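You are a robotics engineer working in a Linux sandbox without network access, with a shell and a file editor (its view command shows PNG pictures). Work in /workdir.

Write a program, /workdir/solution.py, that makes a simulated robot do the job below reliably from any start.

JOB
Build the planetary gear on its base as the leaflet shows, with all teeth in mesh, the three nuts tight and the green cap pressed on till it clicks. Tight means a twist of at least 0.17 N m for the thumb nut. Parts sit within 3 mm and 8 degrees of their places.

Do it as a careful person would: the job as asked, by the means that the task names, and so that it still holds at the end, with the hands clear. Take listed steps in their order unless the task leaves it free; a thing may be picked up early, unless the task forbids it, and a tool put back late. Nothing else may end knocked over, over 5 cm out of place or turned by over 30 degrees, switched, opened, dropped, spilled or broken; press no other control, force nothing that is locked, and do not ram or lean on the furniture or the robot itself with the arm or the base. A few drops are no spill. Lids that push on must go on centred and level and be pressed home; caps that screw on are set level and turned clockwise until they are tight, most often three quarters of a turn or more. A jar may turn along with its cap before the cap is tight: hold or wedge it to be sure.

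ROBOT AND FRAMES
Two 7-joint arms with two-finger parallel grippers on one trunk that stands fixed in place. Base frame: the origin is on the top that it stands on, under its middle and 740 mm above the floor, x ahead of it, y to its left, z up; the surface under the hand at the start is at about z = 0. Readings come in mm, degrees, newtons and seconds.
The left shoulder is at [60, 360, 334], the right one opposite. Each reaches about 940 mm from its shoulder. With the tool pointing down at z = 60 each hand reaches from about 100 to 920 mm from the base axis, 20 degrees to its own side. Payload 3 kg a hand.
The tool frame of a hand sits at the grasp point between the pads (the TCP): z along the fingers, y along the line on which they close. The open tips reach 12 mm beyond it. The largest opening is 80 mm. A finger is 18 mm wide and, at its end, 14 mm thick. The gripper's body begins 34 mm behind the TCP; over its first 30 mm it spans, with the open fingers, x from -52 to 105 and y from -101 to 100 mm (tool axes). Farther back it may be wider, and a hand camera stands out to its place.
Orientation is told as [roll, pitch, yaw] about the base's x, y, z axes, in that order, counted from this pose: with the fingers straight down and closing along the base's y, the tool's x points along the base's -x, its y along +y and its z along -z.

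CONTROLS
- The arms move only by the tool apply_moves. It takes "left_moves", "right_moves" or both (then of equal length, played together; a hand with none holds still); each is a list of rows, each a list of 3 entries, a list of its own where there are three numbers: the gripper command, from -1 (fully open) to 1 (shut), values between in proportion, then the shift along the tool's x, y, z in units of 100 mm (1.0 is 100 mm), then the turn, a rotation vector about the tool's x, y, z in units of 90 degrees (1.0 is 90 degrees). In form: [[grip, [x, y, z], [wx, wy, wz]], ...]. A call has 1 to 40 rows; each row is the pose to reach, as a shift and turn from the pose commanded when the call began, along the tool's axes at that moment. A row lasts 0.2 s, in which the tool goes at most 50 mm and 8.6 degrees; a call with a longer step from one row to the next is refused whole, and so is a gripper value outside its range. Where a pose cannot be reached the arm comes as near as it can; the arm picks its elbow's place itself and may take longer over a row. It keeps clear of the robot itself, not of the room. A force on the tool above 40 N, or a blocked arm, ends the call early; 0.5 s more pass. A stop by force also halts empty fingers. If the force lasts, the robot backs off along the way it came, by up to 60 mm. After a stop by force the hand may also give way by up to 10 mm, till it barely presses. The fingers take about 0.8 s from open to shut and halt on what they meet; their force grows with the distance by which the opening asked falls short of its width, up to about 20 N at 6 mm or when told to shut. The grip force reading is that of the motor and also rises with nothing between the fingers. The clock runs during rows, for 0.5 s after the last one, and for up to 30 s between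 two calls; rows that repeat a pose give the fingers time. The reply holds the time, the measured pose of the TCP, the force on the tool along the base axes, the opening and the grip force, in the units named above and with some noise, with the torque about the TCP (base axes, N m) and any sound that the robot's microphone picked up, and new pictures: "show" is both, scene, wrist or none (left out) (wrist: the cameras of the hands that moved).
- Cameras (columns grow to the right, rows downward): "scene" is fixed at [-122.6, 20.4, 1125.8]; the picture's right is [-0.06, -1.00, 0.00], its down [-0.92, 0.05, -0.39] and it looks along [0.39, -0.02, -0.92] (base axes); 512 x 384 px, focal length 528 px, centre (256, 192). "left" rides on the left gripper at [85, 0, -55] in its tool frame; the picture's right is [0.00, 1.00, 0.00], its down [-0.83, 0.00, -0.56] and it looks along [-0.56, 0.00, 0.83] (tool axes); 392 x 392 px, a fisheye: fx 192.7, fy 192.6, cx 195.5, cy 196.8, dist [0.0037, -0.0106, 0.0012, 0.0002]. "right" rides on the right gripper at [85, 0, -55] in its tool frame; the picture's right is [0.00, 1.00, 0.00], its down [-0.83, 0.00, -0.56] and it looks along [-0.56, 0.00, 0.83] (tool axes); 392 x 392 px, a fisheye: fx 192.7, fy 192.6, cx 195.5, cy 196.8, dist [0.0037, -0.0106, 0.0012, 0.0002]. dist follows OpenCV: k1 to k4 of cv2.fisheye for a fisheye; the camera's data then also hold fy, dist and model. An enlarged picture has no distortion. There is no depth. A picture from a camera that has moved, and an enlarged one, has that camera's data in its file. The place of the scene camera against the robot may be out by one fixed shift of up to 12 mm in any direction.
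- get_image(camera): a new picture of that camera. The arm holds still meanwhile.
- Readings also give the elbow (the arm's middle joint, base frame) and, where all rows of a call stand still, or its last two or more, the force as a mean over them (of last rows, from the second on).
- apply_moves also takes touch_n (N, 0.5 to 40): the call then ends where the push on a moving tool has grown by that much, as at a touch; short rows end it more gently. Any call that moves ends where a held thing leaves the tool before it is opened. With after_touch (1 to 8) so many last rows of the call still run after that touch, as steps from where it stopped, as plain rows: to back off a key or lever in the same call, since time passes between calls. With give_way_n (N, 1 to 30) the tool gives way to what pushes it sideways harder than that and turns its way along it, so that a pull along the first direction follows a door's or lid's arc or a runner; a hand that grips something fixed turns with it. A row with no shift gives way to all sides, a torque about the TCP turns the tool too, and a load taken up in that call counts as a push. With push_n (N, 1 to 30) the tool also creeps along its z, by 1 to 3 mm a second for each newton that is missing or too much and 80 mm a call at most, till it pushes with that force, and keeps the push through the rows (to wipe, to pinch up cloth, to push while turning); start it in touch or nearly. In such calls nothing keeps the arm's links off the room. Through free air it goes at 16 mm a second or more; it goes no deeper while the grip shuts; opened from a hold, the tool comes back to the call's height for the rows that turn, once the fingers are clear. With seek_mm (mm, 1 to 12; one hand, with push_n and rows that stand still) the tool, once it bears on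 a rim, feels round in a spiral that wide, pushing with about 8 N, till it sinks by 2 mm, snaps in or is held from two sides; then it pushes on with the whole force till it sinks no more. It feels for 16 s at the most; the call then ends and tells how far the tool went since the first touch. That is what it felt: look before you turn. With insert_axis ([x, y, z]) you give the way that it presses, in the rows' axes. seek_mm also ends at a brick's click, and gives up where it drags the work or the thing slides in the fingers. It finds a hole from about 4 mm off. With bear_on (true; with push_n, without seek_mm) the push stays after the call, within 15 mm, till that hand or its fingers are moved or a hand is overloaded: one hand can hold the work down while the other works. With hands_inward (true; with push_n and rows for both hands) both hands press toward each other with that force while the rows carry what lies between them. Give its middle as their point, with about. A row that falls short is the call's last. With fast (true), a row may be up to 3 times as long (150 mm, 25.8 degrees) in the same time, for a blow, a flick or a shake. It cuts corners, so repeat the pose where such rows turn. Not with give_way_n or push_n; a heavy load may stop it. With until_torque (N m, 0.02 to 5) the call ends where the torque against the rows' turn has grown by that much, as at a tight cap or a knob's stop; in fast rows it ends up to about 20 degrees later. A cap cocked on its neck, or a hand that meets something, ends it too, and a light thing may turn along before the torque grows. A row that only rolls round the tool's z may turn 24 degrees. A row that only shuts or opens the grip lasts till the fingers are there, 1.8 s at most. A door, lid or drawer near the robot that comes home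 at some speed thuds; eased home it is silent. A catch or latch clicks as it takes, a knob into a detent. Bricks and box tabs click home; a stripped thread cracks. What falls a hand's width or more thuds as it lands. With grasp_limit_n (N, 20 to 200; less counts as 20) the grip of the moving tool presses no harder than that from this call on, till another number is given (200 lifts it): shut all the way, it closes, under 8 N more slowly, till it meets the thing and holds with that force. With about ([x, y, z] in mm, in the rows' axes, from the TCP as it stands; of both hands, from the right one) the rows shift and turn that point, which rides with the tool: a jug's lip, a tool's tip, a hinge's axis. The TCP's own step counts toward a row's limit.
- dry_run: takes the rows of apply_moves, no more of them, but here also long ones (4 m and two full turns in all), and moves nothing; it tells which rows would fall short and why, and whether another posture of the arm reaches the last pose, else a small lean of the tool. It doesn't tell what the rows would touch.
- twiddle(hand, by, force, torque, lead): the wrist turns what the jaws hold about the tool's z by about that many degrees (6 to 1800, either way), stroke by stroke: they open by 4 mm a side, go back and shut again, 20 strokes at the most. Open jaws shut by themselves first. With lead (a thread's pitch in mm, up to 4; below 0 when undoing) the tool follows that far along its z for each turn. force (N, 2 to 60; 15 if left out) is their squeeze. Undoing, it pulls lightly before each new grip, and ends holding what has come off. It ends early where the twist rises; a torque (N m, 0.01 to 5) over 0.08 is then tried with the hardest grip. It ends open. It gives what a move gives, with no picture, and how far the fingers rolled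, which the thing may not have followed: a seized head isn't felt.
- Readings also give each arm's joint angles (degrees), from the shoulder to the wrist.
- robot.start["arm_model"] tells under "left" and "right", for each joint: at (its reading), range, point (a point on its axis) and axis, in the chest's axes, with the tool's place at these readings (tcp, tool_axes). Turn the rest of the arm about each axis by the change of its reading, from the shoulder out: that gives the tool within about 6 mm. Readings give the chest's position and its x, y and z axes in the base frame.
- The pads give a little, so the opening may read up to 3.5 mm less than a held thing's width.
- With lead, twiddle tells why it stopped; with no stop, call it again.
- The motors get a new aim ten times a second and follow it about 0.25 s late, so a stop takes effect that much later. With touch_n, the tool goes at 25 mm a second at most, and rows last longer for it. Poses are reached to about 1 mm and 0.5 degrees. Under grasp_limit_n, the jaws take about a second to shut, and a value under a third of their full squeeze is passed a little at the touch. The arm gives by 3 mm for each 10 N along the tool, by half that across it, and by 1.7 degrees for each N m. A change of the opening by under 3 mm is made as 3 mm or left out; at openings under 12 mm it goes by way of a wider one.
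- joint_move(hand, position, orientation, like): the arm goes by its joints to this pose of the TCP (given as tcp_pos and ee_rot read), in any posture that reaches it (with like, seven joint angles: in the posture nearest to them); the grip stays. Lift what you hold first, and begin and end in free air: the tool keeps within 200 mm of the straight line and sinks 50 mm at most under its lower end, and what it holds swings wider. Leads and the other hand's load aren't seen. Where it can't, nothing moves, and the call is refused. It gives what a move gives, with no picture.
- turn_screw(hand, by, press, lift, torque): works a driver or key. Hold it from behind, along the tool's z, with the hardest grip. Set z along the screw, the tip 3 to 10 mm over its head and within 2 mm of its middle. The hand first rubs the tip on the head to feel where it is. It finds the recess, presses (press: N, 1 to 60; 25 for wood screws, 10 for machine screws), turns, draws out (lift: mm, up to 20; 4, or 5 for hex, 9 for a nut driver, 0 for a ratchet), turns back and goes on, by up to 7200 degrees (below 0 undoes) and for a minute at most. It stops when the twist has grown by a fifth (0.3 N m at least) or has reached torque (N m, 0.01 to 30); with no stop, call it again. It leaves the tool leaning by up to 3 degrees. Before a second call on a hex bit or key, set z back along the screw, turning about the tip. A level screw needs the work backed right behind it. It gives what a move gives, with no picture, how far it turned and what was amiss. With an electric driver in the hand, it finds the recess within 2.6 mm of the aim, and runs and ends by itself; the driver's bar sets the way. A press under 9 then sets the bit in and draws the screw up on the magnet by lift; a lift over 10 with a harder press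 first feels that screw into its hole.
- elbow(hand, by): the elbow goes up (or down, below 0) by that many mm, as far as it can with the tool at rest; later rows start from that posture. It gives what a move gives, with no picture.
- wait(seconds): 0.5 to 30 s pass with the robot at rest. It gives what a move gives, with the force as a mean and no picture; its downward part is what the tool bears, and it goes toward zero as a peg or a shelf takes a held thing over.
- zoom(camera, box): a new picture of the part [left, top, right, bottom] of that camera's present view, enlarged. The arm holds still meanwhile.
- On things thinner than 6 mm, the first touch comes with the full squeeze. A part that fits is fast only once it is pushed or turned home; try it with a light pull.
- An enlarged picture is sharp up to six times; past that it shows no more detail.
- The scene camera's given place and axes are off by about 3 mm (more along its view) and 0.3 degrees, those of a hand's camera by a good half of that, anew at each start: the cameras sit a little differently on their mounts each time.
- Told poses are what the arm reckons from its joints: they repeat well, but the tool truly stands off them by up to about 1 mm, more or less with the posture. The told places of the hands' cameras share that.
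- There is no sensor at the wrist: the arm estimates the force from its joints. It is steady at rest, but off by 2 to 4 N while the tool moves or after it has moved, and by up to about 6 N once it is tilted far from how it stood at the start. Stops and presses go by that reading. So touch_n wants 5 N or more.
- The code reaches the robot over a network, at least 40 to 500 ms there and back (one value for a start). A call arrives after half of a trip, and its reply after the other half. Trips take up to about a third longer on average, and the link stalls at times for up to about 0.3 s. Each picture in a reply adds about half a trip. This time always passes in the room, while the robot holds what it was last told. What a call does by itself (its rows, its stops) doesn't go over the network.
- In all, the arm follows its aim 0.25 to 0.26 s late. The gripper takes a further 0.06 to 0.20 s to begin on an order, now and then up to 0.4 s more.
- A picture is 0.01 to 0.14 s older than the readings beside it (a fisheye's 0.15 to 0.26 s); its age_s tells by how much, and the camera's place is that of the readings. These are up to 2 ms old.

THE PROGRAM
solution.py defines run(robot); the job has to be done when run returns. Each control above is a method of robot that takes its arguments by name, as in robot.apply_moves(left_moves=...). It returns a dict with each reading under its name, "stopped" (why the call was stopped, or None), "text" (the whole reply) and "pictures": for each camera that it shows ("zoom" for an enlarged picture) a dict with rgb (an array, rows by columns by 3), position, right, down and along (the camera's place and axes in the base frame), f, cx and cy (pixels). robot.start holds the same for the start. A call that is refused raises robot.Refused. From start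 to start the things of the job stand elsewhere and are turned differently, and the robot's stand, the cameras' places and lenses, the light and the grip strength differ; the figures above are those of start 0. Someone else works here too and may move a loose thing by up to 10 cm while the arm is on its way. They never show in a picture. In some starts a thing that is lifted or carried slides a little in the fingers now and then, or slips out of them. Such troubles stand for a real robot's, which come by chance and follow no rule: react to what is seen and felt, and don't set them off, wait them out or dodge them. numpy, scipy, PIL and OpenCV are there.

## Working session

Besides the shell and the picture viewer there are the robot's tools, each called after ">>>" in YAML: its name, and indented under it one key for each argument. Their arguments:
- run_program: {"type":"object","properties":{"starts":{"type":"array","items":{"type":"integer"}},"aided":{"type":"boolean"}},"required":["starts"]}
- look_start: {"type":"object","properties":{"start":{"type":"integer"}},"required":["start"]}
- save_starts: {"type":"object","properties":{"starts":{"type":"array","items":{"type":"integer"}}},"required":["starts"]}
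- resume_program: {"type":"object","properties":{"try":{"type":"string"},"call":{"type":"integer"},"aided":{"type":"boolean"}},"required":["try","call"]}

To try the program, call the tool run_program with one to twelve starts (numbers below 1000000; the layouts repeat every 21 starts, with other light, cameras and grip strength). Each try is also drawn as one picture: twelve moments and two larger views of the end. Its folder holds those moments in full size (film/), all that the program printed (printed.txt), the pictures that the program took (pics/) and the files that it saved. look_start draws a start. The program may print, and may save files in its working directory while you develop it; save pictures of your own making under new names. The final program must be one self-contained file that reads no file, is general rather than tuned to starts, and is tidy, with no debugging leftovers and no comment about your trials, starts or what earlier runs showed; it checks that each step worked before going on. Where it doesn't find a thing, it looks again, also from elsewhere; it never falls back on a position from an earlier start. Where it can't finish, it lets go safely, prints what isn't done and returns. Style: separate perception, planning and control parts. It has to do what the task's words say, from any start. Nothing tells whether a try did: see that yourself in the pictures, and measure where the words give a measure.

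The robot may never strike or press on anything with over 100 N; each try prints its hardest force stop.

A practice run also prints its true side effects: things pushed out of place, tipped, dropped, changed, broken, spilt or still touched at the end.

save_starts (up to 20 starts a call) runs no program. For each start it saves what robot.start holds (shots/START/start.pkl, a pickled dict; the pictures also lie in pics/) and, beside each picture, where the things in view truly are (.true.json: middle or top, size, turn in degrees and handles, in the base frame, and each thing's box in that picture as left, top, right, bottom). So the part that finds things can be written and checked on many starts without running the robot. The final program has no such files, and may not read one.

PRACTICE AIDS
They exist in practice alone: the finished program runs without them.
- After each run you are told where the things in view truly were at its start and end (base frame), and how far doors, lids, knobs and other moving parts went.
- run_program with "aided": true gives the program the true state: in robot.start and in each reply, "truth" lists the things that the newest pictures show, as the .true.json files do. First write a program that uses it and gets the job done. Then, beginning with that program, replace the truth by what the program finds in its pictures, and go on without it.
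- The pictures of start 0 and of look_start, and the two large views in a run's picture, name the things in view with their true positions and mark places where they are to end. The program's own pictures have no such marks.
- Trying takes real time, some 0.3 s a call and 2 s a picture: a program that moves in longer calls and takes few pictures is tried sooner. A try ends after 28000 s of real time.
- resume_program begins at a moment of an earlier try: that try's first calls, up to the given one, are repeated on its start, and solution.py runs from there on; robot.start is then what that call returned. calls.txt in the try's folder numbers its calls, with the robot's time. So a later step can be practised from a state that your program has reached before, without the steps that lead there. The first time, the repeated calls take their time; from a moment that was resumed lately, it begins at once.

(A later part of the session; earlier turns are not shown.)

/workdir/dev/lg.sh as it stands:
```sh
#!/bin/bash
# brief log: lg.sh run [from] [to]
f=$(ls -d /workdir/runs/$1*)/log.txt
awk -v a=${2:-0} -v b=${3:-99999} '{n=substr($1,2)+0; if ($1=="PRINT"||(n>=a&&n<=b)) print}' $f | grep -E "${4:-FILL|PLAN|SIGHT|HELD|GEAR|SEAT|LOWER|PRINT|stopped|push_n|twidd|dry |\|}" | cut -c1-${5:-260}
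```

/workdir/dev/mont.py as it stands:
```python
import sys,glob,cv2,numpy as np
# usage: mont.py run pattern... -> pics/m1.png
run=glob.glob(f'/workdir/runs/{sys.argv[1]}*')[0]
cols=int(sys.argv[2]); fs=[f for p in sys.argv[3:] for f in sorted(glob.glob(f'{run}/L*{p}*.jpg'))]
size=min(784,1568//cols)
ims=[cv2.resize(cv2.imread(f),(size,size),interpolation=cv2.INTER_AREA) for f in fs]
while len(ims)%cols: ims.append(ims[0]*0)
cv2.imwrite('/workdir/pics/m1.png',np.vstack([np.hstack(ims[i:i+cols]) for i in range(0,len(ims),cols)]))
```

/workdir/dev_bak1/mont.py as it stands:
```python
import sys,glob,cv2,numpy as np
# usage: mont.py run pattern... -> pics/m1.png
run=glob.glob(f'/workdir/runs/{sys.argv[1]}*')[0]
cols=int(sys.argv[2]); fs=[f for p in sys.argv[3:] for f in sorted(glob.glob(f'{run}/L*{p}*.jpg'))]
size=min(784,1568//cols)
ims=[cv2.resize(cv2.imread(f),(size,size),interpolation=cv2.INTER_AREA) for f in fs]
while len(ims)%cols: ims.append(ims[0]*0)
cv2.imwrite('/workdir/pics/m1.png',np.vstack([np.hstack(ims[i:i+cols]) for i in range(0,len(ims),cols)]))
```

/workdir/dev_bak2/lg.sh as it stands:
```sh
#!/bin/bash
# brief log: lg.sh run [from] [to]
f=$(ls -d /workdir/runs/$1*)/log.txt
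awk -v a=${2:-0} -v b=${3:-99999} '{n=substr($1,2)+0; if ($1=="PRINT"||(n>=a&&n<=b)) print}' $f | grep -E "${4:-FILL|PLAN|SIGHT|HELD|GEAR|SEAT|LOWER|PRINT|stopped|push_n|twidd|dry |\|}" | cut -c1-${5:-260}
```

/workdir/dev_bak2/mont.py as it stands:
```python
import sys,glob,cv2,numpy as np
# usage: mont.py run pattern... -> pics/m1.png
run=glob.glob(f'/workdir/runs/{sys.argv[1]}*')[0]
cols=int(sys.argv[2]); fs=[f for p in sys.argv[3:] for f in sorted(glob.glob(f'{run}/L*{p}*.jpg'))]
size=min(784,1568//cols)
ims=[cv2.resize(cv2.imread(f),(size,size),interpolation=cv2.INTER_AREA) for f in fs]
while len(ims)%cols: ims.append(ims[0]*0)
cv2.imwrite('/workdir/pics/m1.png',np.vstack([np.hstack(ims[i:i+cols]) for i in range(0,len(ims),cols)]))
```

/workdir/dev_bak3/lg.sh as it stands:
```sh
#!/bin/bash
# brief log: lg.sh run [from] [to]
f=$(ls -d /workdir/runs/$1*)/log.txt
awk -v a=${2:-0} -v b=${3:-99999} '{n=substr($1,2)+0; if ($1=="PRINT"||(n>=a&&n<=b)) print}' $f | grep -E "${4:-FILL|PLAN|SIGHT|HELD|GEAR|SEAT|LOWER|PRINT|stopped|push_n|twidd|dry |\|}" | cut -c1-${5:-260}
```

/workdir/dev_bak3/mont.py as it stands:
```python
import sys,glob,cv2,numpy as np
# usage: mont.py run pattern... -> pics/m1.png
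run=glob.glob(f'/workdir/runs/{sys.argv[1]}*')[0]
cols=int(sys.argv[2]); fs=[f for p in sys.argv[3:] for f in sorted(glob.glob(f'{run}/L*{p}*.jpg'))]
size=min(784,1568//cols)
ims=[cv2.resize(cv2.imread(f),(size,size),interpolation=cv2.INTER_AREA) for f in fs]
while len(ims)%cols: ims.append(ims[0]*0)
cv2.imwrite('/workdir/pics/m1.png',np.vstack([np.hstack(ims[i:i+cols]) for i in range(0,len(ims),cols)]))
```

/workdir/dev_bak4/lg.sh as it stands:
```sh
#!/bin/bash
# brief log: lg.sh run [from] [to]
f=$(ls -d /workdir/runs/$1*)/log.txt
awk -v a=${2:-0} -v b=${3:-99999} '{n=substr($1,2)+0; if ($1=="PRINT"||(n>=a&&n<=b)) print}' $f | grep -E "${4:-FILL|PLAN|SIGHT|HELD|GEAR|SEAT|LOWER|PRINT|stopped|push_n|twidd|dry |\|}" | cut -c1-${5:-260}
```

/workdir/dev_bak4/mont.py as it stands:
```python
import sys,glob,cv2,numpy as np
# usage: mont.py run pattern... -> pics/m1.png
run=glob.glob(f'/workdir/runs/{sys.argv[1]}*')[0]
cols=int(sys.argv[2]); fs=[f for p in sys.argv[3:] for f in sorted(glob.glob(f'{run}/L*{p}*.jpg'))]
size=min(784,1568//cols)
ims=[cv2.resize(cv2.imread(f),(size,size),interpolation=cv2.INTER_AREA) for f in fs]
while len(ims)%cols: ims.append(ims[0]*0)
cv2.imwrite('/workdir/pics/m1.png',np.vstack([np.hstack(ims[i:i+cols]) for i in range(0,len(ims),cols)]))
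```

```bash
cd /workdir; s() { dev/lg.sh $1 $2 $3 "." ${4:-250} | grep -v "^PRINT" | sed -E 's/ T \[[^]]*\]//'; }; echo "=== 108 wheel"; s 019_start108 639 705 | grep -v "apply"; echo "=== 114 nut";  s 019_start114 486 520; echo "=== 114 short"; s 019_start114 600 612
```

```text
=== 108 wheel
[640 1215] === FILL ['wheel'] WALL 54.0 cpu 185
[642 1215] PLAN wheel left cost 5.1 lean 0.0 tilt 0>0 [178.82  58.94  29.5 ] [323. -68.  30.  28.] -> [294.96  -9.04 102.73] [437. -58. 103.  29.]
[644 1219]   zoom {'camera': 'left', 'box': [141, 143, 249, 252]}
[644 1219] SIGHT wheel support 0.14 [177.14  61.62   0.  ] yaw 8.1 tilt 0.0 moved [-1.68  2.69  0.  ]
[648 1229]   get_image {'camera': 'left'}
[649 1229]   get_image {'camera': 'right'}
[649 1229] SURVEY base [294.6   -9.16   2.23] yaw -0.1 tilt 0.0 leaflet [496. -15.   4.] [('wheel', [417.0, 328.0], 10), ('cap', [381.0, 497.0], 0)] doubtful [] astray []
[649 1229] === FILL ['wheel'] WALL 55.4 cpu 192
[652 1240] PLAN wheel left cost 2.7 lean 0.0 tilt 0>0 [416.59 328.31  29.5 ] [358.  -5.  30. -25.] -> [294.96  -9.04 102.73] [437. -58. 103.  29.]
[655 1243]   zoom {'camera': 'left', 'box': [129, 30, 259, 148]}
[655 1243] SIGHT wheel support 0.32 [416.6  328.76   0.  ] yaw 7.7 tilt 0.0 moved [0.01 0.46 0.  ]
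[659 1252]   get_image {'camera': 'left'}
[660 1252]   get_image {'camera': 'right'}
[660 1252] SURVEY base [294.6   -9.16   2.23] yaw -0.1 tilt 0.0 leaflet [496. -15.   4.] [('wheel', [416.0, 328.0], -10), ('cap', [382.0, 498.0], 0)] doubtful ['wheel'] astray []
[660 1252] === FILL ['wheel'] WALL 56.3 cpu 199
[665 1266]   zoom {'camera': 'left', 'box': [140, 108, 248, 217]}
[669 1271]   zoom {'camera': 'left', 'box': [144, 107, 252, 216]}
[669 1271] HUNT wheel 25.0 support 0.79 cpu 4 middle [423.36 333.57  17.83] [431.98 340.52   9.27] yaw -24.9 tilt 52.3 moved [6.94 5.29 3.83] TRUTH []
[673 1277]   zoom {'camera': 'left', 'box': [161, 123, 234, 197]}
[677 1282]   zoom {'camera': 'left', 'box': [156, 124, 229, 197]}
[677 1282] HUNT wheel 6.0 support 0.87 cpu 2 middle [423.13 333.52  17.72] [431.78 340.41   9.13] yaw -8.8 tilt 52.2 moved [-0.23 -0.05 -0.11] TRUTH []
[679 1282] PLAN relay wheel left cost 5.9 lean 51 tilt 52>0 [414.01 325.67  31.66] [355.  -6.  32.  39.] -> [423.19 332.65  32.05] [364.  -4.  32.  34.]
[687 1303] === FILL ['wheel'] WALL 59.1 cpu 207
[689 1303] PLAN wheel left cost 2.7 lean 0.0 tilt 0>0 [420.   330.84  29.5 ] [361.  -5.  30. -26.] -> [294.96  -9.04 102.73] [437. -58. 103.  29.]
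[692 1308]   zoom {'camera': 'left', 'box': [128, 29, 258, 147]}
[692 1308] SIGHT wheel support 0.81 [419.47 332.79   0.  ] yaw -17.0 tilt 0.0 moved [-0.53  1.95  0.  ]
[694 1308] PLAN wheel left cost 2.8 lean 0.0 tilt 0>0 [419.47 332.79  29.5 ] [360.  -4.  30. -23.] -> [294.96  -9.04 102.73] [437. -58. 103.  19.]
[701 1321]   zoom {'camera': 'left', 'box': [133, 173, 254, 295]}
[701 1321]    HELD wheel 0.82  shift [-0.15  0.02  0.26] turn [ 0.11 -0.32 -0.  ]
[701 1321] GEAR cpu 0.7 base 0.00 [294.19  -9.67   2.26] yaw -0.05 tilt 0.14 moved [-0.23  0.33  0.01]
[701 1321]        ring 1 0.67 (0.7,0.4) 0.5 | ring 2 0.74 (0.1,-0.1) 0.1 | p2a 0.86 (0.5,-0.1) 0.7 | p2b 0.92 (0.5,-0.4) 0.0 | sun 2 0.85 (0.6,0.1) 0.8 | bridge 0.93 (-0.0,-0.1) 0.2
[702 1324] SEAT [293.2   -8.58 102.73] [  0.01   0.22 -38.79]
[705 1328] LOWER short 1.37 off [ 0.5  -0.12  1.37]
=== 114 nut
[486 762]   apply l 8  [368.7, 89.0, 200.0] [0.0, -0.3, -78.9] F [0.1, 0.3, 1.5] o 31.4 q [18, -12, 25, 153, 8, 38, -44]  
[487 767]   apply l 22  [338.9, 642.8, 299.8] [0.0, 0.3, 45.3] F [0.5, -0.9, 1.7] o 31.4 q [-37, -24, -8, 148, -4, 56, 3]  
[489 767] PLAN nut c right cost 3.4 lean 0.0 tilt 0>0 [ 397.34 -416.27   17.  ] [342.  -9.  17.  49.] -> [257.8   26.96  96.33] [435.  63.  96. -13.]
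[491 771]   apply r 17  [462.0, -361.4, 81.6] [-0.1, 0.3, 40.3] F [0.1, 0.2, 0.4] o 38.9 q [-14, 9, 12, 155, -7, 16, -35]  
[492 771]   zoom {'camera': 'right', 'box': [150, 47, 240, 125]}
[492 771] SIGHT nut support 0.98 [ 397.25 -416.01    0.  ] yaw 0.0 tilt 0.0 moved [-0.09  0.26  0.  ]
[494 771] PLAN nut c right cost 3.4 lean 0.0 tilt 0>0 [ 397.25 -416.01   17.  ] [342.  -9.  17.  49.] -> [257.8   26.96  96.33] [435.  63.  96. -13.]
[495 774]   apply r 9  [396.9, -416.0, 47.7] [-0.1, 0.3, 40.3] F [1.7, 0.3, 1.2] o 38.9 q [-18, 10, 5, 164, -12, 5, -41]  
[496 775]   apply r 2  [396.8, -415.7, 37.9] [-0.1, 0.3, 40.2] F [1.8, -1.5, 1.1] o 38.9 q [-16, 13, 3, 164, -14, 4, -39]  
[497 777]   apply r 5 {'touch_n': 8.0} [397.1, -416.1, 16.5] [-0.1, 0.3, 40.2] F [1.4, 0.4, 1.9] o 38.9 q [-12, 18, -1, 162, -15, 0, -38]  
[498 778]   apply r 2  [397.2, -416.2, 16.5] [0.2, -0.1, 40.2] F [1.5, 1.6, 1.5] o 0.0 q [-14, 18, 0, 162, -15, 0, -39]  
[499 781]   apply r 10  [396.9, -415.8, 200.1] [0.2, -0.2, 40.2] F [0.8, -1.2, -0.2] o 0.0 q [-23, -24, 16, 165, 10, 39, -57]  
[500 784]   apply r 12  [429.0, -299.9, 329.8] [-0.2, 20.0, -0.3] F [1.8, -2.1, -0.6] o 79.9 q [-26, -21, 32, 135, 11, 83, -2]  
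[501 788]   apply l 15  [428.6, 300.2, 329.7] [0.0, 19.9, 0.5] F [-0.8, 1.6, 1.5] o 79.9 q [-8, -18, 15, 136, 7, 82, 4]  
[502 788]   get_image {'camera': 'left'}
[503 788]   get_image {'camera': 'right'}
[503 788] SURVEY base [294.43  91.26   2.33] yaw 0.3 tilt 0.0 leaflet [520.  90.   4.] [('wheel', [322.0, 350.0], -10), ('cap', [484.0, 579.0], 0), ('nut', [329.0, -403.0], 0), ('nut', [377.0, 528.0], 0)] doubtful [] astray []
[503 788] === FILL ['nut b', 'nut c'] WALL 40.1 cpu 82
[504 799]   apply r 15  [342.4, -643.7, 300.0] [0.2, 0.2, -45.1] F [1.6, 1.3, 0.7] o 79.9 q [-52, -24, 6, 148, 3, 56, -3]  
[506 799] PLAN nut c left cost 3.5 lean 0.0 tilt 0>0 [376.79 528.42  17.  ] [359.  28.  17. -48.] -> [257.8   26.96  96.33] [387. -59.  96.  20.]
[508 803]   apply l 14  [453.8, 500.0, 81.8] [-0.1, 0.2, -19.6] F [0.8, 0.0, 1.8] o 39.6 q [-20, 10, 0, 152, 0, 18, -39]  
[509 803]   zoom {'camera': 'left', 'box': [151, 50, 239, 128]}
[509 803] SIGHT nut support 0.99 [376.01 527.38   0.  ] yaw -0.0 tilt 0.0 moved [-0.78 -1.04  0.  ]
[511 803] PLAN nut c left cost 3.5 lean 0.0 tilt 0>0 [376.01 527.38  17.  ] [358.  28.  17. -48.] -> [257.8   26.96  96.33] [387. -59.  96.  20.]
[512 806]   apply l 9  [372.4, 527.7, 48.2] [-0.1, 0.2, -19.7] F [0.3, 0.8, 1.4] o 39.6 q [-27, 11, -1, 162, 1, 7, -49]  
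[513 807]   apply l 2  [372.7, 527.7, 38.3] [-0.1, 0.2, -19.6] F [0.8, 1.0, 2.3] o 39.6 q [-27, 14, -1, 162, 2, 5, -49]  
[514 809]   apply l 5 {'touch_n': 8.0} [373.7, 527.8, 17.1] [-0.1, -0.2, -19.7] F [1.9, -0.3, 2.2] o 39.6 q [-28, 19, 1, 160, 2, 1, -49]  
[515 810]   apply l 2  [373.7, 527.7, 16.8] [-0.1, -0.2, -19.7] F [1.8, -0.4, 2.1] o 23.4 q [-28, 19, 1, 160, 2, 1, -49]  
[516 816]   apply l 19  [255.7, 26.3, 127.7] [-0.2, -0.5, -39.0] F [-0.6, -0.5, 1.2] o 23.4 q [37, -3, 24, 159, 3, 23, 18]  
[517 817]   apply l 1  [255.9, 26.8, 123.1] [-0.2, -0.5, -39.0] F [0.8, -0.8, 1.1] o 23.4 q [36, -2, 24, 159, 2, 22, 19]  
[518 817]   zoom {'camera': 'left', 'box': [141, 181, 245, 286]}
[518 817]    HELD nut 0.98  shift [ 0.45 -0.02 -0.33] turn [ 0.06 -0.06 -0.  ]
[518 817] GEAR cpu 0.4 base 0.79 [294.58  90.69   2.62] yaw -0.37 tilt 0.19 moved [0.48 0.79 0.37]
[518 817]        ring 1 0.79 (0.9,-0.4) -0.3 | p1c 0.76 (0.9,-0.3) -2.1 | ring 2 0.80 (0.4,0.0) -0.0 | p2c 0.94 (0.6,0.1) 1.3 | bridge 0.98 (0.3,-0.4) -0.0
[519 818]   apply l 2  [256.2, 27.5, 112.5] [0.2, -0.2, -39.0] F [-1.2, -0.1, 2.0] o 23.4 q [36, 0, 23, 159, -1, 20, 22]  
[519 818] SEAT [255.72  28.13  96.1 ] [ -0.04  -0.14 -39.37]
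[520 820]   apply l 2  [255.9, 27.4, 109.1] [0.1, 0.0, -39.5] F [0.0, 1.2, 2.6] o 23.4 q [36, 1, 23, 159, -2, 20, 21]  
=== 114 short
[600 1050]   zoom {'camera': 'right', 'box': [150, 191, 243, 285]}
[600 1050] GEAR cpu 0.4 base 0.65 [295.59  89.56   2.25] yaw 0.04 tilt 0.05 moved [ 1.5  -0.34 -0.  ]
[600 1050]        ring 1 0.75 (0.0,0.6) -0.5 | ring 2 0.85 (0.2,0.5) -0.2 | bridge 0.80 (-0.2,-0.1) -0.1
[600 1050] NUT GAP 0.3
[601 1052]   apply r 1  [257.8, 154.1, 96.6] [-0.2, -0.1, 160.0] F [1.0, 0.5, 0.7] o 31.7 q [19, 35, 49, 124, -43, 39, -62]  
[602 1054]   apply r 4  [258.3, 153.6, 124.7] [-0.2, -0.1, 160.5] F [1.9, 0.7, 0.2] o 31.7 q [16, 32, 53, 125, -39, 41, -65]  
[602 1054] === FILL ['wheel'] WALL 51.0 cpu 91
[603 1056]   apply r 8  [257.7, 153.7, 200.0] [-0.2, -0.1, 160.5] F [0.8, -0.2, -0.2] o 31.7 q [7, 23, 64, 125, -28, 48, -72]  
[604 1062]   apply r 25  [475.2, -503.5, 280.8] [-0.1, 0.1, 1.1] F [2.1, -0.2, 0.9] o 31.7 q [-51, -17, 32, 143, 11, 53, -29]  
[605 1064]   apply r 8  [351.5, -641.4, 300.2] [0.3, -0.1, -44.4] F [0.0, -1.0, -0.1] o 31.7 q [-67, -24, 22, 147, 11, 56, -8]  
[606 1068]   apply r 15  [430.4, -299.9, 328.7] [0.0, 20.3, 0.2] F [2.9, 0.3, 1.9] o 79.9 q [-41, -24, 44, 134, 16, 85, -7]  
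[607 1072]   apply l 15  [428.0, 300.6, 330.2] [0.0, 19.9, 0.2] F [1.2, -1.0, 1.8] o 79.9 q [-9, -19, 16, 136, 7, 82, 3]  
[608 1072]   get_image {'camera': 'left'}
[609 1072]   get_image {'camera': 'right'}
[609 1072] SURVEY base [295.56  89.56   2.25] yaw 0.0 tilt 0.0 leaflet [520.  90.   4.] [('wheel', [322.0, 350.0], -10), ('cap', [483.0, 578.0], 0)] doubtful [] astray []
[609 1072] === FILL ['wheel'] WALL 52.1 cpu 98
[610 1084]   apply r 15  [343.8, -643.1, 300.7] [-0.1, -0.1, -44.9] F [2.0, 0.3, 0.8] o 79.9 q [-67, -25, 21, 148, 10, 56, -8]  
[611 1086]   joint r 0 {'hand': 'right', 'position': [342.94271247461904, -642.842712474619, 300.0], 'orientation': [0.0, 0.0, -45.00000000000001], 'like': [-45.0, -20, 0, 145, 0, 55, 0]} [343.0, -642.9, 300.1] [-0.1, -0.1, -44.9] F [1.5, 0.2, 1.7] T
```

```bash
cd /workdir; grep SURVEY runs/019_start108/log.txt | head -3 | cut -c1-900; ls runs/019_start108 | grep jpg | head -22 | tr '\n' ' '; python3 dev/mont.py 019_start108 3 0003 0004 0017 0035_hunt0 0049 0058
```

```text
[5 6] SURVEY base [293.   -11.94   2.25] yaw 0.0 tilt 0.0 leaflet [496. -15.   4.] [('ring', [248.0, 169.0], -5), ('ring', [148.0, -189.0], 30), ('bridge', [441.0, -341.0], 0), ('wheel', [557.0, 345.0], -10), ('planet', [244.0, 295.0], -15), ('planet', [280.0, -483.0], -5), ('planet', [324.0, 303.0], 15), ('planet', [205.0, -392.0], -15), ('planet', [394.0, 366.0], 0), ('planet', [328.0, -357.0], -15), ('sun', [356.0, -504.0], 15), ('sun', [504.0, 266.0], 15), ('cap', [382.0, 499.0], 0), ('nut', [467.0, 400.0], 0), ('nut', [418.0, -485.0], 0), ('nut', [439.0, 31.0], 0), ('bush', [571.0, 232.0], 0), ('carrier', [379.0, -162.0], -36), ('carrier', [423.0, 182.0], 40)] doubtful [] astray []
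[75 205] SURVEY base [295.09 -10.22   2.21] yaw 0.2 tilt 0.0 leaflet [496. -15.   4.] [('ring', [249.0, 169.0], -5), ('ring', [149.0, -190.0], 30), ('bridge', [441.0, -343.0], 0), ('wheel', [179.0, 59.0], 0), ('planet', [324.0, 304.0], -15), ('planet', [247.0, 296.0], 0), ('planet', [280.0, -482.0], 0), ('planet', [394.0, 367.0], 0), ('planet', [205.0, -394.0], 0), ('planet', [331.0, -356.0], -15), ('sun', [354.0, -505.0], -15), ('sun', [505.0, 267.0], 15), ('cap', [381.0, 501.0], 0), ('nut', [468.0, 399.0], 0), ('nut', [440.0, 32.0], 0), ('nut', [417.0, -485.0], 0), ('bush', [496.0, 313.0], 0), ('carrier', [379.0, -160.0], -36), ('carrier', [424.0, 184.0], 38)] doubtful ['bush'] astray []
[649 1229] SURVEY base [294.6   -9.16   2.23] yaw -0.1 tilt 0.0 leaflet [496. -15.   4.] [('wheel', [417.0, 328.0], 10), ('cap', [381.0, 497.0], 0)] doubtful [] astray []
L0004_survey.jpg L0005_survey.jpg L0010_check.jpg L0017_sight_bush.jpg L0035_hunt0_25_bush.jpg L0035_hunt1_25_bush.jpg L0043_hunt0_6_bush.jpg L0043_hunt1_6_bush.jpg L0049_sight_bush.jpg L0058_survey.jpg L0059_survey.jpg L0062_survey.jpg L0066_survey.jpg L0069_survey.jpg L0072_survey.jpg L0075_survey.jpg L0083_hunt0_25_bush.jpg L0083_hunt1_25_bush.jpg L0091_hunt0_6_bush.jpg L0091_hunt1_6_bush.jpg L0096_sight_bush.jpg L0105_held_bush.jpg 
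```

View /workdir/pics/m1.png

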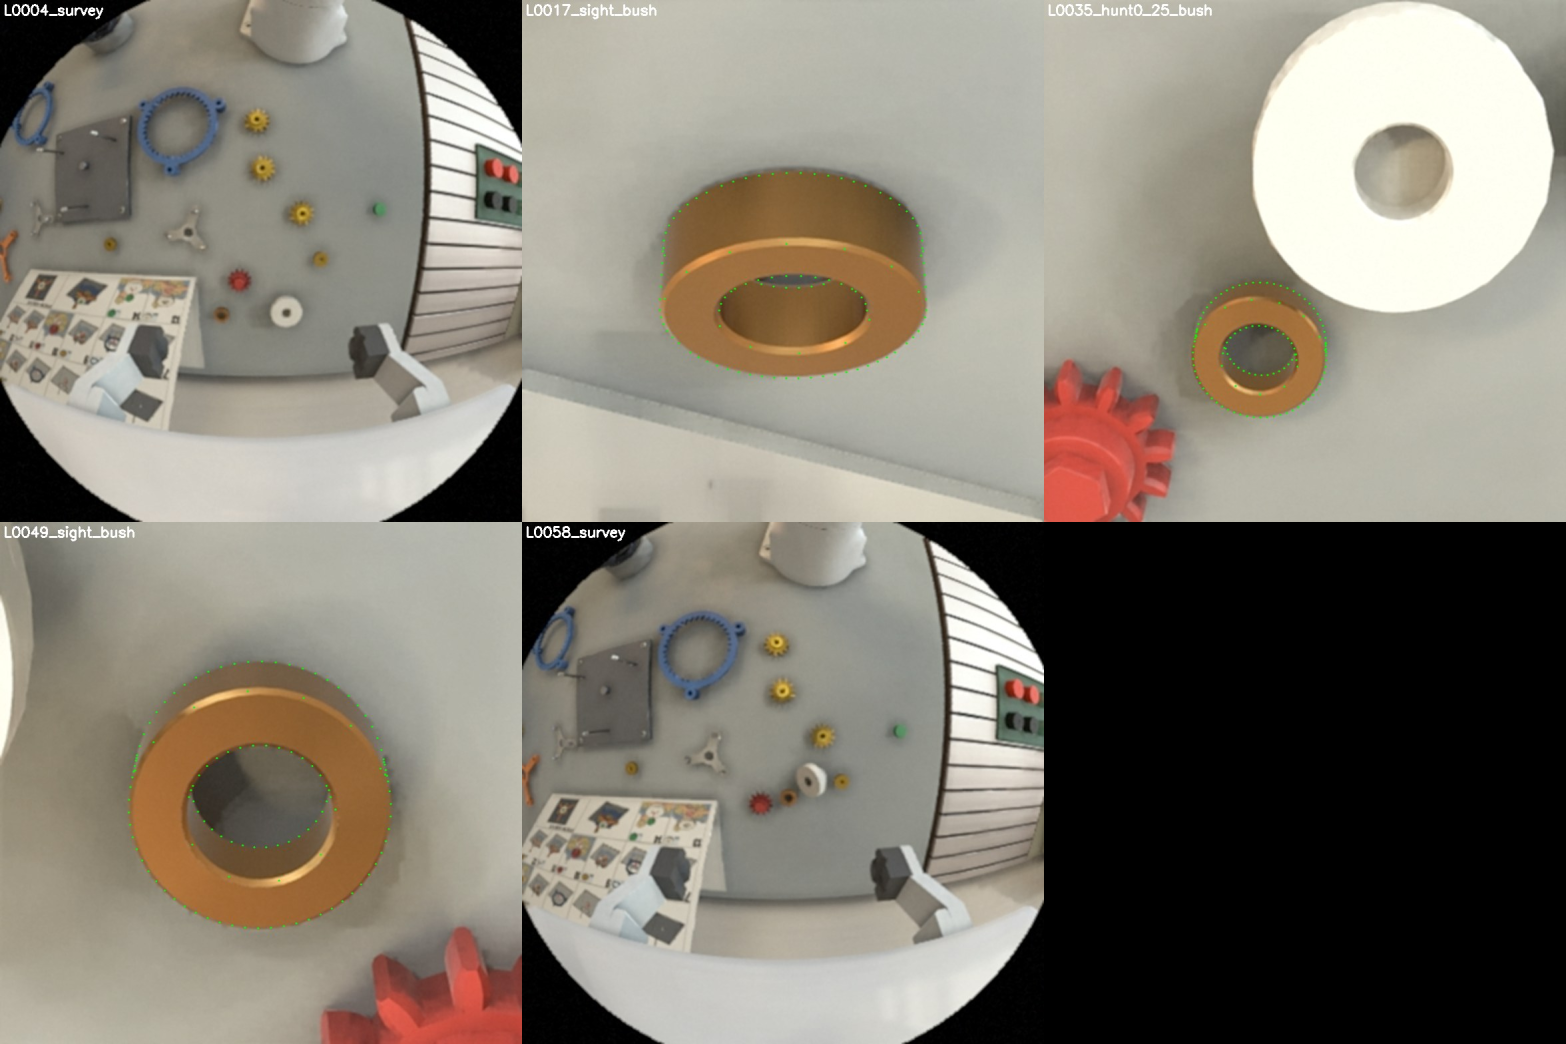

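```bash
cd /workdir; s() { dev/lg.sh $1 $2 $3 "${5:-.}" ${4:-250} | grep -v "^PRINT" | sed -E 's/ T \[[^]]*\]//; s/ q \[[^]]*\]//'; }; n=$(grep -n "LOWER short 24.31" runs/019_start120/log.txt | sed -E 's/.*\[([0-9]+) .*LOWER.*/\1/'); echo "== 120 bridge $n"; s 019_start120 $((n-6)) $((n+14)) 230; n=$(grep -n "LOWER short 2.67" runs/019_start120/log.txt | sed -E 's/.*\[([0-9]+) .*LOWER.*/\1/'); echo "== 120 ring $n"; s 019_start120 $((n-5)) $((n+9)) 230;  n=$(grep -n "LOWER short 3.9 " runs/019_start105/log.txt | sed -E 's/.*\[([0-9]+) .*LOWER.*/\1/'); echo "== 105 c1 $n"; s 019_start105 $((n-4)) $((n+14)) 230
```

```text
== 120 bridge 463
[457 721]   apply r 2  [485.2, -358.8, 22.0] [0.2, 0.1, 64.7] F [-0.2, 1.3, 2.5] o 15.2  
[458 726]   apply r 16  [278.3, -39.1, 129.6] [0.5, 0.3, 60.0] F [2.8, 0.9, -2.3] o 14.9  
[459 727]   apply r 1  [278.6, -38.4, 124.8] [0.5, 0.3, 60.0] F [-0.7, -1.1, -1.3] o 14.9  
[460 727]   zoom {'camera': 'right', 'box': [107, 136, 285, 320]}
[460 727]    HELD bridge 0.97 SLID shift [1.99 0.09 2.32] turn [ 0.06  4.56 -0.09]
[460 727] GEAR cpu 0.6 base 0.85 [295.03  -8.72   1.9 ] yaw 0.29 tilt 0.02 moved [ 0.07  0.75 -0.35]
[460 727]        ring 1 0.83 (-0.1,-0.4) -0.4 | p1c 0.36 (0.1,2.5) -8.0 | p1b 0.67 (0.5,0.1) 0.7 | ring 2 0.81 (-0.0,-0.5) 0.1 | p2c 0.79 (0.4,-0.1) -0.2 | p2b 0.83 (0.2,0.1) -0.2 | sun 2 0.69 (0.8,-0.8) 1.7
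[461 729]   apply r 2  [278.2, -38.7, 118.0] [0.2, -4.6, 60.0] F [0.0, 1.0, -0.8] o 14.9  
[461 729] SEAT [278.37 -38.21  85.59] [ 0.26 -4.46 60.19]
[462 730]   apply r 3  [278.6, -38.0, 113.5] [0.2, -4.6, 60.0] F [1.8, 0.4, -2.6] o 14.9  
[463 732]   apply r 7 {'touch_n': 5.0} [278.4, -38.3, 109.9] [0.2, -4.5, 60.0] F [1.1, -0.3, -0.8] o 14.9 stopped in row 6 (right hand): the force on the tool changed by as muc 
[463 732] LOWER short 24.31 off [ 0.03 -0.09 24.31]
[464 733]   apply r 1  [278.3, -38.2, 112.7] [0.2, -4.6, 60.0] F [0.1, 0.2, -0.8] o 14.9  
[465 734]   apply r 2  [277.8, -38.6, 123.5] [0.2, -4.3, 60.2] F [0.6, 1.4, -0.9] o 14.9  
[466 734]   zoom {'camera': 'right', 'box': [108, 134, 284, 315]}
[466 734]    HELD bridge 0.97  shift [-0.03 -0.03  0.02] turn [ 0.15 -0.01  0.02]
[466 734] GEAR cpu 0.5 base 0.84 [294.96  -8.78   2.22] yaw 0.16 tilt 0.06 moved [-0.01  0.69 -0.03]
[466 734]        ring 1 0.77 (-0.1,0.2) -0.2 | p1c 0.55 (-0.2,2.3) -9.3 | p1b 0.73 (0.4,0.2) 1.2 | carrier 2 0.20 (0.2,0.6) 0.5 | ring 2 0.82 (-0.1,0.1) 0.3 | p2c 0.80 (0.5,0.4) -0.0 | p2b 0.79 (0.2,0.4) 0.1 | sun 2 0.55 (0.8,-0.5
[467 736]   apply r 1  [278.3, -38.2, 118.1] [0.2, -4.3, 60.1] F [0.0, 1.7, -2.2] o 14.9  
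[467 736] SEAT [278.23 -38.3   85.94] [ 0.41 -4.45 60.08]
[468 737]   apply r 3  [278.0, -38.5, 114.7] [0.2, -4.3, 60.2] F [-0.2, 1.6, -0.7] o 14.9  
[469 740]   apply r 8 {'touch_n': 5.0} [278.6, -38.6, 107.2] [0.7, -4.2, 60.2] F [2.4, 1.3, -1.8] o 14.9  
[470 741]   apply r 6 {'touch_n': 8.0} [278.5, -38.6, 86.7] [0.5, -4.6, 60.2] F [0.7, 0.1, 2.0] o 14.9  
[470 741] LOWER short 0.76 off [ 0.27 -0.3   0.76]
[471 742]   apply r 1  [278.4, -38.6, 86.7] [0.5, -4.6, 60.2] F [1.3, 2.0, -1.3] o 23.1  
[472 744]   apply r 4  [277.1, -39.9, 113.9] [0.6, -4.7, 60.2] F [0.9, 1.0, -1.9] o 23.1  
[474 746]   apply r 8  [317.9, 30.4, 151.9] [-0.1, 0.0, 60.2] F [0.4, 2.2, -0.9] o 23.1  
[475 746]   zoom {'camera': 'right', 'box': [115, 38, 277, 202]}
[475 746] GEAR cpu 0.6 base 0.59 [294.68  -9.49   2.27] yaw -0.05 tilt 0.07 moved [-0.29 -0.02  0.02]
[475 746]        ring 1 0.64 (0.4,-0.2) 0.0 | p1c 0.34 (-0.1,2.6) -7.6 | p1b 0.72 (1.1,-0.5) 0.3 | p1a 0.62 (0.4,0.1) -0.6 | carrier 2 0.72 (0.3,0.4) 1.2 | ring 2 0.70 (0.4,-0.3) 0.4 | p2a 0.79 (0.3,-0.1) 0.6 | p2c 0.83 (0.8,-0.0)
[475 746] === FILL ['nut a', 'nut b', 'nut c'] WALL 39.1 cpu 113
[476 750]   apply r 7  [317.4, 30.3, 200.4] [-0.1, -0.1, 60.2] F [2.6, -1.1, -0.6] o 23.1  
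[477 755]   apply r 24  [344.9, -643.4, 298.9] [-0.1, 0.3, -44.9] F [-0.1, 0.4, 0.3] o 23.1  
== 120 ring 284
[279 459]   apply l 1  [348.5, 15.1, 128.6] [0.2, -0.1, -64.9] F [0.5, -2.0, -0.4] o 13.2  
[280 459]   get_image {'camera': 'left'}
[280 459]    HELD ring 0.78  shift [-1.33  0.34  0.55] turn [ 0.03 -0.1  -1.32]
[280 459] GEAR cpu 0.3 base 0.62 [294.25  -9.72   2.26] yaw -0.08 tilt 0.07 moved [-0.52 -0.04  0.01]
[280 459]        ring 1 0.78 (-0.0,-0.0) -0.3 | p1c 0.46 (0.0,-0.3) -1.8 | p1a 0.77 (0.1,-0.2) -1.0 | sun 1 0.62 (-0.2,0.8) 4.8 | carrier 2 0.72 (0.3,-0.7) 0.2
[281 461]   apply l 1  [347.2, 14.6, 123.8] [0.3, -0.1, -66.5] F [0.4, -3.2, -0.5] o 13.2  
[281 461] SEAT [347.77  14.72  66.53] [  0.13   0.2  -66.35]
[282 462]   apply l 3  [348.2, 14.0, 120.0] [0.0, 0.3, -66.5] F [0.3, -3.2, -1.0] o 13.2  
[283 464]   apply l 8 {'touch_n': 5.0} [347.8, 15.1, 111.9] [0.0, 0.3, -66.5] F [1.2, -2.6, -2.6] o 13.2  
[284 468]   apply l 12 {'touch_n': 8.0} [348.4, 14.3, 69.2] [0.0, 0.3, -66.5] F [0.2, -2.8, -1.8] o 13.2 stopped in row 12 (left hand): the force on the tool changed by as
[284 468] LOWER short 2.67 off [ 0.63 -0.42  2.67]
[285 468]   apply l 1  [347.9, 14.8, 71.4] [0.0, 0.3, -66.4] F [0.7, -3.0, -3.2] o 13.2  
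[286 471]   apply l 10  [347.9, 15.7, 129.0] [0.2, 0.2, -64.9] F [0.8, -2.6, -4.5] o 13.2  
[287 471]   get_image {'camera': 'left'}
[287 471]    HELD ring 0.80 SLID shift [-1.19  0.45  4.57] turn [-0.42 -0.13 -1.03]
[287 471] GEAR cpu 0.3 base 0.67 [293.93  -9.87   2.24] yaw -0.04 tilt 0.11 moved [-0.84 -0.19 -0.01]
[287 471]        ring 1 0.71 (0.1,0.2) -0.3 | p1c 0.38 (0.0,0.3) -1.6 | p1a 0.74 (0.3,0.3) -1.0 | sun 1 1.00 (0.0,-0.8) 3.2 | carrier 2 0.72 (0.4,-0.7) 0.1
[288 473]   apply l 1  [347.7, 14.3, 127.5] [-0.4, 0.2, -66.0] F [0.9, -2.3, -4.8] o 13.2  
[288 473] SEAT [347.49  14.72  70.08] [ -0.32   0.23 -66.03]
[289 474]   apply l 3  [347.2, 14.8, 122.9] [-0.4, 0.2, -65.9] F [0.2, -2.2, -4.5] o 13.2  
[290 476]   apply l 7 {'touch_n': 5.0} [347.7, 14.6, 116.4] [-0.4, 0.2, -65.9] F [0.0, -2.0, -5.6] o 13.2  
[291 479]   apply l 12 {'touch_n': 8.0} [347.7, 14.6, 70.4] [-0.4, 0.2, -65.9] F [-0.5, -1.2, -4.7] o 13.2  
[291 479] LOWER short 0.32 off [ 0.21 -0.12  0.32]
[292 480]   apply l 1  [347.6, 14.6, 70.5] [-0.4, 0.2, -65.9] F [-0.5, -1.2, -3.9] o 20.1  
[293 482]   apply l 4  [347.8, 15.0, 98.4] [-0.4, 0.2, -65.9] F [-0.9, -2.0, -2.9] o 20.1  
== 105 c1 55
[51 92]   apply l 1  [286.0, 4.6, 67.1] [0.2, -0.2, -60.2] F [-1.7, -2.5, 1.5] o 69.5  
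[52 92]   zoom {'camera': 'left', 'box': [125, 180, 265, 322]}
[52 92]    HELD carrier 0.85  shift [-0.14 -0.22 -1.17] turn [ 0.08 -0.55  0.54]
[52 92] GEAR cpu 0.1 base 0.82 [294.26 -10.98   1.7 ] yaw -0.34 tilt 0.23 moved [-0.24 -0.59 -0.55]
[52 92]        bush 0.90 (0.3,-0.3) 0.0
[53 94]   apply l 2  [285.7, 4.8, 55.9] [0.3, 0.6, -59.7] F [-1.0, -1.6, 1.0] o 69.5  
[53 94] SEAT [285.4    4.67  44.9 ] [  0.18   0.45 -59.66]
[54 96]   apply l 3  [284.7, 5.4, 51.9] [0.3, 0.6, -59.7] F [-0.5, -1.8, 1.0] o 69.5  
[55 98]   apply l 8 {'touch_n': 5.0} [284.6, 4.8, 48.8] [0.3, 0.6, -59.7] F [0.0, -1.5, 0.5] o 69.5 stopped in row 5 (left hand): the force on the tool changed by as much 
[55 98] LOWER short 3.9 off [-0.8   0.13  3.9 ]
[56 98]   apply l 1  [284.6, 5.0, 51.9] [0.3, 0.6, -59.7] F [0.2, -1.8, 0.2] o 69.5  
[57 100]   apply l 3  [285.1, 5.4, 67.3] [0.2, -0.1, -60.1] F [-0.3, -2.1, -0.5] o 69.5  
[58 100]   zoom {'camera': 'left', 'box': [125, 181, 265, 323]}
[58 100]    HELD carrier 0.85  shift [-0.08 -0.22 -1.14] turn [ 0.12 -0.46  0.56]
[58 100] GEAR cpu 0.1 base 0.83 [294.12 -10.73   1.74] yaw -0.24 tilt 0.19 moved [-0.39 -0.33 -0.51]
[58 100]        bush 0.89 (0.3,-0.3) -0.0
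[59 102]   apply l 2  [285.2, 4.8, 56.5] [-0.1, 0.3, -59.7] F [-0.7, -1.7, 1.3] o 69.5  
[59 102] SEAT [285.31   4.76  44.94] [  0.22   0.36 -59.54]
[60 103]   apply l 3  [284.9, 4.5, 51.9] [-0.1, 0.3, -59.6] F [-0.1, -1.3, 1.6] o 69.5  
[61 105]   apply l 7 {'touch_n': 5.0} [285.1, 4.9, 46.1] [0.4, 0.2, -59.3] F [1.0, -0.1, 2.1] o 69.5 stopped in row 7 (left hand): the force on the tool changed by as much 
[61 105] LOWER short 1.16 off [-0.21  0.14  1.16]
[62 106]   apply l 1  [285.1, 4.9, 46.1] [0.4, 0.2, -59.3] F [1.1, -0.4, 1.7] o 77.5  
[63 108]   apply l 4  [285.3, 4.9, 74.0] [0.4, 0.2, -59.2] F [-0.1, -1.1, -0.4] o 77.5  
[65 110]   apply l 9  [316.7, -49.0, 151.4] [0.0, -0.1, -59.8] F [-1.0, -0.8, 1.0] o 77.5  
[66 110]   zoom {'camera': 'left', 'box': [115, 40, 276, 203]}
[66 110] GEAR cpu 0.1 base 0.60 [294.57 -10.56   2.16] yaw -0.35 tilt 0.05 moved [ 0.07 -0.17 -0.09]
[66 110]        bush 0.80 (0.1,-1.2) 0.0 | carrier 1 0.82 (0.3,-0.3) 0.4
[66 110] === FILL ['ring 1'] WALL 6.6 cpu 18
[68 110] PLAN ring 1 left cost 11.1 lean 0 tilt 0>0 [ 274.82 -151.81   27.  ] [555. -67.  27. -28.] -> [289.75  48.47  41.16] [387. -54.  41.  58.]
```

```bash
cd /workdir; sed -n '1,/^def locate_gear/p' dev/p3_find.py
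```

```text
# =============================================================================
# Perception: finding things on the table
# =============================================================================

PAINT = {    # hue from, hue to, least saturation, relative to the grey of the table
    "ring": (195, 250, 0.22), "bridge": (10, 30, 0.55), "planet": (31, 58, 0.42), "sun": (-18, 11, 0.42),
    "cap": (95, 175, 0.28), "nut": (33, 58, 0.4), "bush": (12, 34, 0.3)}
SEARCH_ORDER = ("ring", "bridge", "wheel", "planet", "sun", "cap", "nut", "bush", "carrier")
LEAST_SCORE = {"planet": 0.78, "carrier": 0.3}
TABLE_HALF_WIDTH = 595.0


def level_grid(span, step):
    return grid(step, [span, 0, 0], [0, span, 0])


class Colours:
    """A picture's hue, saturation and value, relative to the grey of those pixels that are marked as plain."""

    def __init__(self, rgb, plain):
        smooth = cv2.GaussianBlur(rgb.astype(np.float32), (0, 0), 0.8)
        grey = np.median(smooth[plain], axis=0) + 1e-3
        self.hue, self.saturation, self.value = cv2.split(cv2.cvtColor(smooth / grey, cv2.COLOR_RGB2HSV))

    def painted(self, kind):
        """Where the picture has the kind's colour; the wheel and the leaflet are white."""
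        if kind not in PAINT:
            return (self.value > 1.35) & (self.saturation < 0.25)
        first, last, least = PAINT[kind]
        return ((self.hue - first) % 360 < last - first) & (self.saturation > least) & (self.value > 0.4)


class Overhead(View):
    """A hand camera's picture, redrawn as if the camera looked straight down at the table."""

    CELL = 2.0

    def __init__(self, view, blockers):
        eye = view.pose.p
        reach = 1.35 * eye[2]
        xs = np.arange(max(60, eye[0] - reach), min(700, eye[0] + reach), self.CELL)
        ys = np.arange(eye[1] - reach, eye[1] + reach, self.CELL)
        self.floor = np.stack(np.broadcast_arrays(xs[:, None], ys, 0.0), -1)
        pixels = view.project(self.floor).astype(np.float32)
        picture = {"rgb": cv2.remap(view.rgb, pixels[..., 0], pixels[..., 1], cv2.INTER_CUBIC),
                   "f": eye[2] / self.CELL, "cx": (eye[1] - ys[0]) / self.CELL + 0.5,
                   "cy": (eye[0] - xs[0]) / self.CELL + 0.5}
        super().__init__(picture, Pose([[0, 1, 0], [1, 0, 0], [0, 0, -1]], eye))
        self.valid = view.shows(pixels)
        self.slant = np.linalg.norm(self.floor - eye, axis=-1) / eye[2]
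        for body in blockers + view.blockers:
            self.leave_out(body)
        self.painted = Colours(self.rgb, self.valid & (self.slant < 1.12)).painted

    def leave_out(self, body, margin=3):
        """Marks what a known body covers, and margin (cells) around it, as not to be searched."""
        hidden = body.hides(self.floor.reshape(-1, 3), self.pose.p).reshape(self.valid.shape)
        self.valid &= cv2.dilate(hidden.astype(np.uint8), np.ones((2 * margin + 1,) * 2, np.uint8)) == 0

    def by_colour(self, kind):
        """The patch of the kind's colour that is most like its footprint: (score, part)."""
        shape = SHAPES[kind]
        span = np.arange(-math.ceil(shape.radius / self.CELL) - 5, math.ceil(shape.radius / self.CELL) + 6)
        xy = np.stack(np.meshgrid(span, span), -1) * self.CELL * (1 - shape.height / self.pose.p[2])
        share = np.mean([shape.covers(xy @ about_z(angle)[:2, :2]) for angle in range(0, 120, 7)], axis=0)
        painted = self.painted(kind).astype(np.float32)
        match = (cv2.filter2D(painted * self.valid, -1, share / (share ** 2).sum())
                 - cv2.filter2D(painted, -1, (share == 0) / (share == 0).sum())) / self.slant ** 0.5
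        cell = np.unravel_index(match.argmax(), match.shape)
        middle = self.floor[cell] + (self.pose.p - self.floor[cell]) * 0.7 * shape.height / self.pose.p[2]
        return float(match[cell]), Part(kind, Pose.upright(middle * [1, 1, 0]))

    def by_outline(self, kind, turns):
        """The place where the kind's edges fall best on the picture's: (score, part)."""
        places = self.floor[::2, ::2][(self.valid & (self.slant < 1.45))[::2, ::2]]
        if not len(places):
            return 0.0, None
        part = Part(kind, Pose.upright(places[np.linalg.norm(places - self.pose.p, axis=1).argmin()]))
        search(self, [part], [], places - part.pose.p, turns, 2.5, points=160, everywhere=True)
        return self.settle(part, 4.0, turns_about(UPRIGHT, 6, 2)), part

    def settle(self, part, span, turns):
        return search(self, [part], [], level_grid(span, 1.0), turns, 0.0, everywhere=True)


def find_base(overheads):
    score, base = max((top.by_outline("base", turns_about(UPRIGHT, 12, 3)) for top in overheads),
                      key=lambda found: found[0])
    return Part("base", base.pose.raised(BASE_FEET)) if score > 0.3 else None


def find_leaflet(overheads):
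    """The leaflet's white board: bright just inside its foot and sides, and not just outside."""
    foot = [(0, y, 0) for y in range(-200, 201, 20)]
    sides = [(x, y, 0) for x in range(10, 130, 15) for y in (-211, 211)]
    inward = np.array([(6, 0, 0)] * len(foot) + [(0, -6 * np.sign(y), 0) for _, y, _ in sides])
    border = np.array(foot + sides)
    places = np.array(list(itertools.product(np.arange(400, 640, 4.0), np.arange(-360, 360, 5.0), [0.0])))
    best = (0.0, None)
    for yaw in np.arange(-15, 15.1, 1.5):
        pose = Pose.upright(np.zeros(3), yaw) @ LEAFLET_LEAN
        scores = np.zeros(len(places))
        for top, sign in itertools.product(overheads, (1, -1)):
            pixels = top.project(places[:, None] + pose.apply(border + sign * inward))
            scores += sign * sample(np.pad((top.painted("leaflet") & top.valid)[1:-1, 1:-1], 1), pixels).mean(1)
        if scores.max() > best[0]:
            best = (scores.max(), Body(LEAFLET, pose.shifted(places[scores.argmax()])))
    return best[1] if best[0] > 0.3 else None


def find_parts(overheads, base, known, wanted, strictness=1.0):
    """Up to wanted[kind] parts of each kind that lie around the base, other than the known bodies."""
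    parts, overheads = [], [copy.copy(top) for top in overheads]
    for top in overheads:
        top.valid = top.valid & (np.abs(top.floor[..., 1] - base.pose.p[1]) < TABLE_HALF_WIDTH)
        for body in known:
            top.leave_out(body, 4)
    for kind in SEARCH_ORDER:
        turns = turns_about(UPRIGHT, PERIOD.get(kind, 0) / 2, 5)
        if kind == "carrier":
            for top in overheads:
                top.leave_out(base, 1)
        for _ in range(wanted[kind]):
            sightings = [(*(top.by_outline(kind, turns[::2]) if kind == "carrier" else top.by_colour(kind)), top)
                         for top in overheads]
            score, part, top = max(sightings, key=lambda found: found[0])
            if score < strictness * LEAST_SCORE.get(kind, 0.45):
                break
            if kind != "carrier":
                top.settle(part, 10.0 if kind == "bridge" else 4.0, turns)
                if base.shape.covers(base.pose.inverse().apply(part.pose.p)[:2]):
                    part.pose = part.pose.shifted((top.pose.p - part.pose.p) * (BASE_FEET + PLATE_TOP) / top.pose.p[2])
            parts.append(part)
            for top in overheads:
                top.leave_out(part)
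    return parts


# =============================================================================
# Perception: close looks
# =============================================================================

SUN_HEXAGON = Shape(SHAPES["sun"].prisms[-1:], 0.8)


def tell_hexagon(view, sun, others):
    """A sun's teeth repeat twice as often as the flats of its hexagon: picks the turn that fits those."""
    top = Body(SUN_HEXAGON, sun.pose)
    search(view, [top], others, level_grid(0.3, 0.3), [np.eye(3), rotation(30 * sun.pose.R[:, 2])], 0.0)
    sun.pose = Pose(top.pose.R, sun.pose.p)


def tell_facets(view, wheel):
    """Turns the wheel's model so that one of the 18 faint ridges on its rim lies on its x axis."""
    angles = np.radians(np.arange(0, 360, 2.0))
    outward = np.c_[np.cos(angles), np.sin(angles), 0 * angles] @ wheel.pose.R.T
    rim = wheel.pose.raised(wheel.shape.height - 0.5).p + wheel.shape.radius * outward
    pixels, normals = view.trace(rim, np.cross(UPRIGHT, outward))
    gain = ((view.project(rim + outward) - pixels) * normals).sum(1)
    offsets, strength = edge_offsets(view, pixels, normals, 0.6 * view.scale(wheel.pose.p))
    usable = (((view.pose.p - rim) * outward).sum(1) < 0) & (strength > view.faint)
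    wave = (np.clip(offsets / gain, -0.4, 0.4) * np.exp(18j * angles))[usable].sum()
    wheel.pose = wheel.pose.turned(np.angle(wave, deg=True) / 18)


def locate_loose(view, part, others):
    """Fits a part that lies flat, near where it is thought to be. Returns its support, 0 to 1."""
    turns = {"planet": (15, 3), "sun": (15, 3), "carrier": (15, 3), "ring": (8, 1), "bridge": (8, 1)}
    search(view, [part], others, level_grid(12.0, 1.0), turns_about(UPRIGHT, *turns.get(part.kind, (0, 1))), 0.6)
    turn = 3.0 if part.kind in turns else 0.0
    height = part.pose.p[2]
    support = refine([view], [Freedom([part], [2, 2, 0.5, 0.1, 0.1, turn], part.pose)], others)[part]
    part.pose = Pose.upright([*part.pose.p[:2], height], part.pose.yaw)
    if part.kind == "sun":
        tell_hexagon(view, part, others)
    if part.kind == "wheel":
        tell_facets(view, part)
    return support


def locate_gear(view, base, built, others, doubt=2.5):
```

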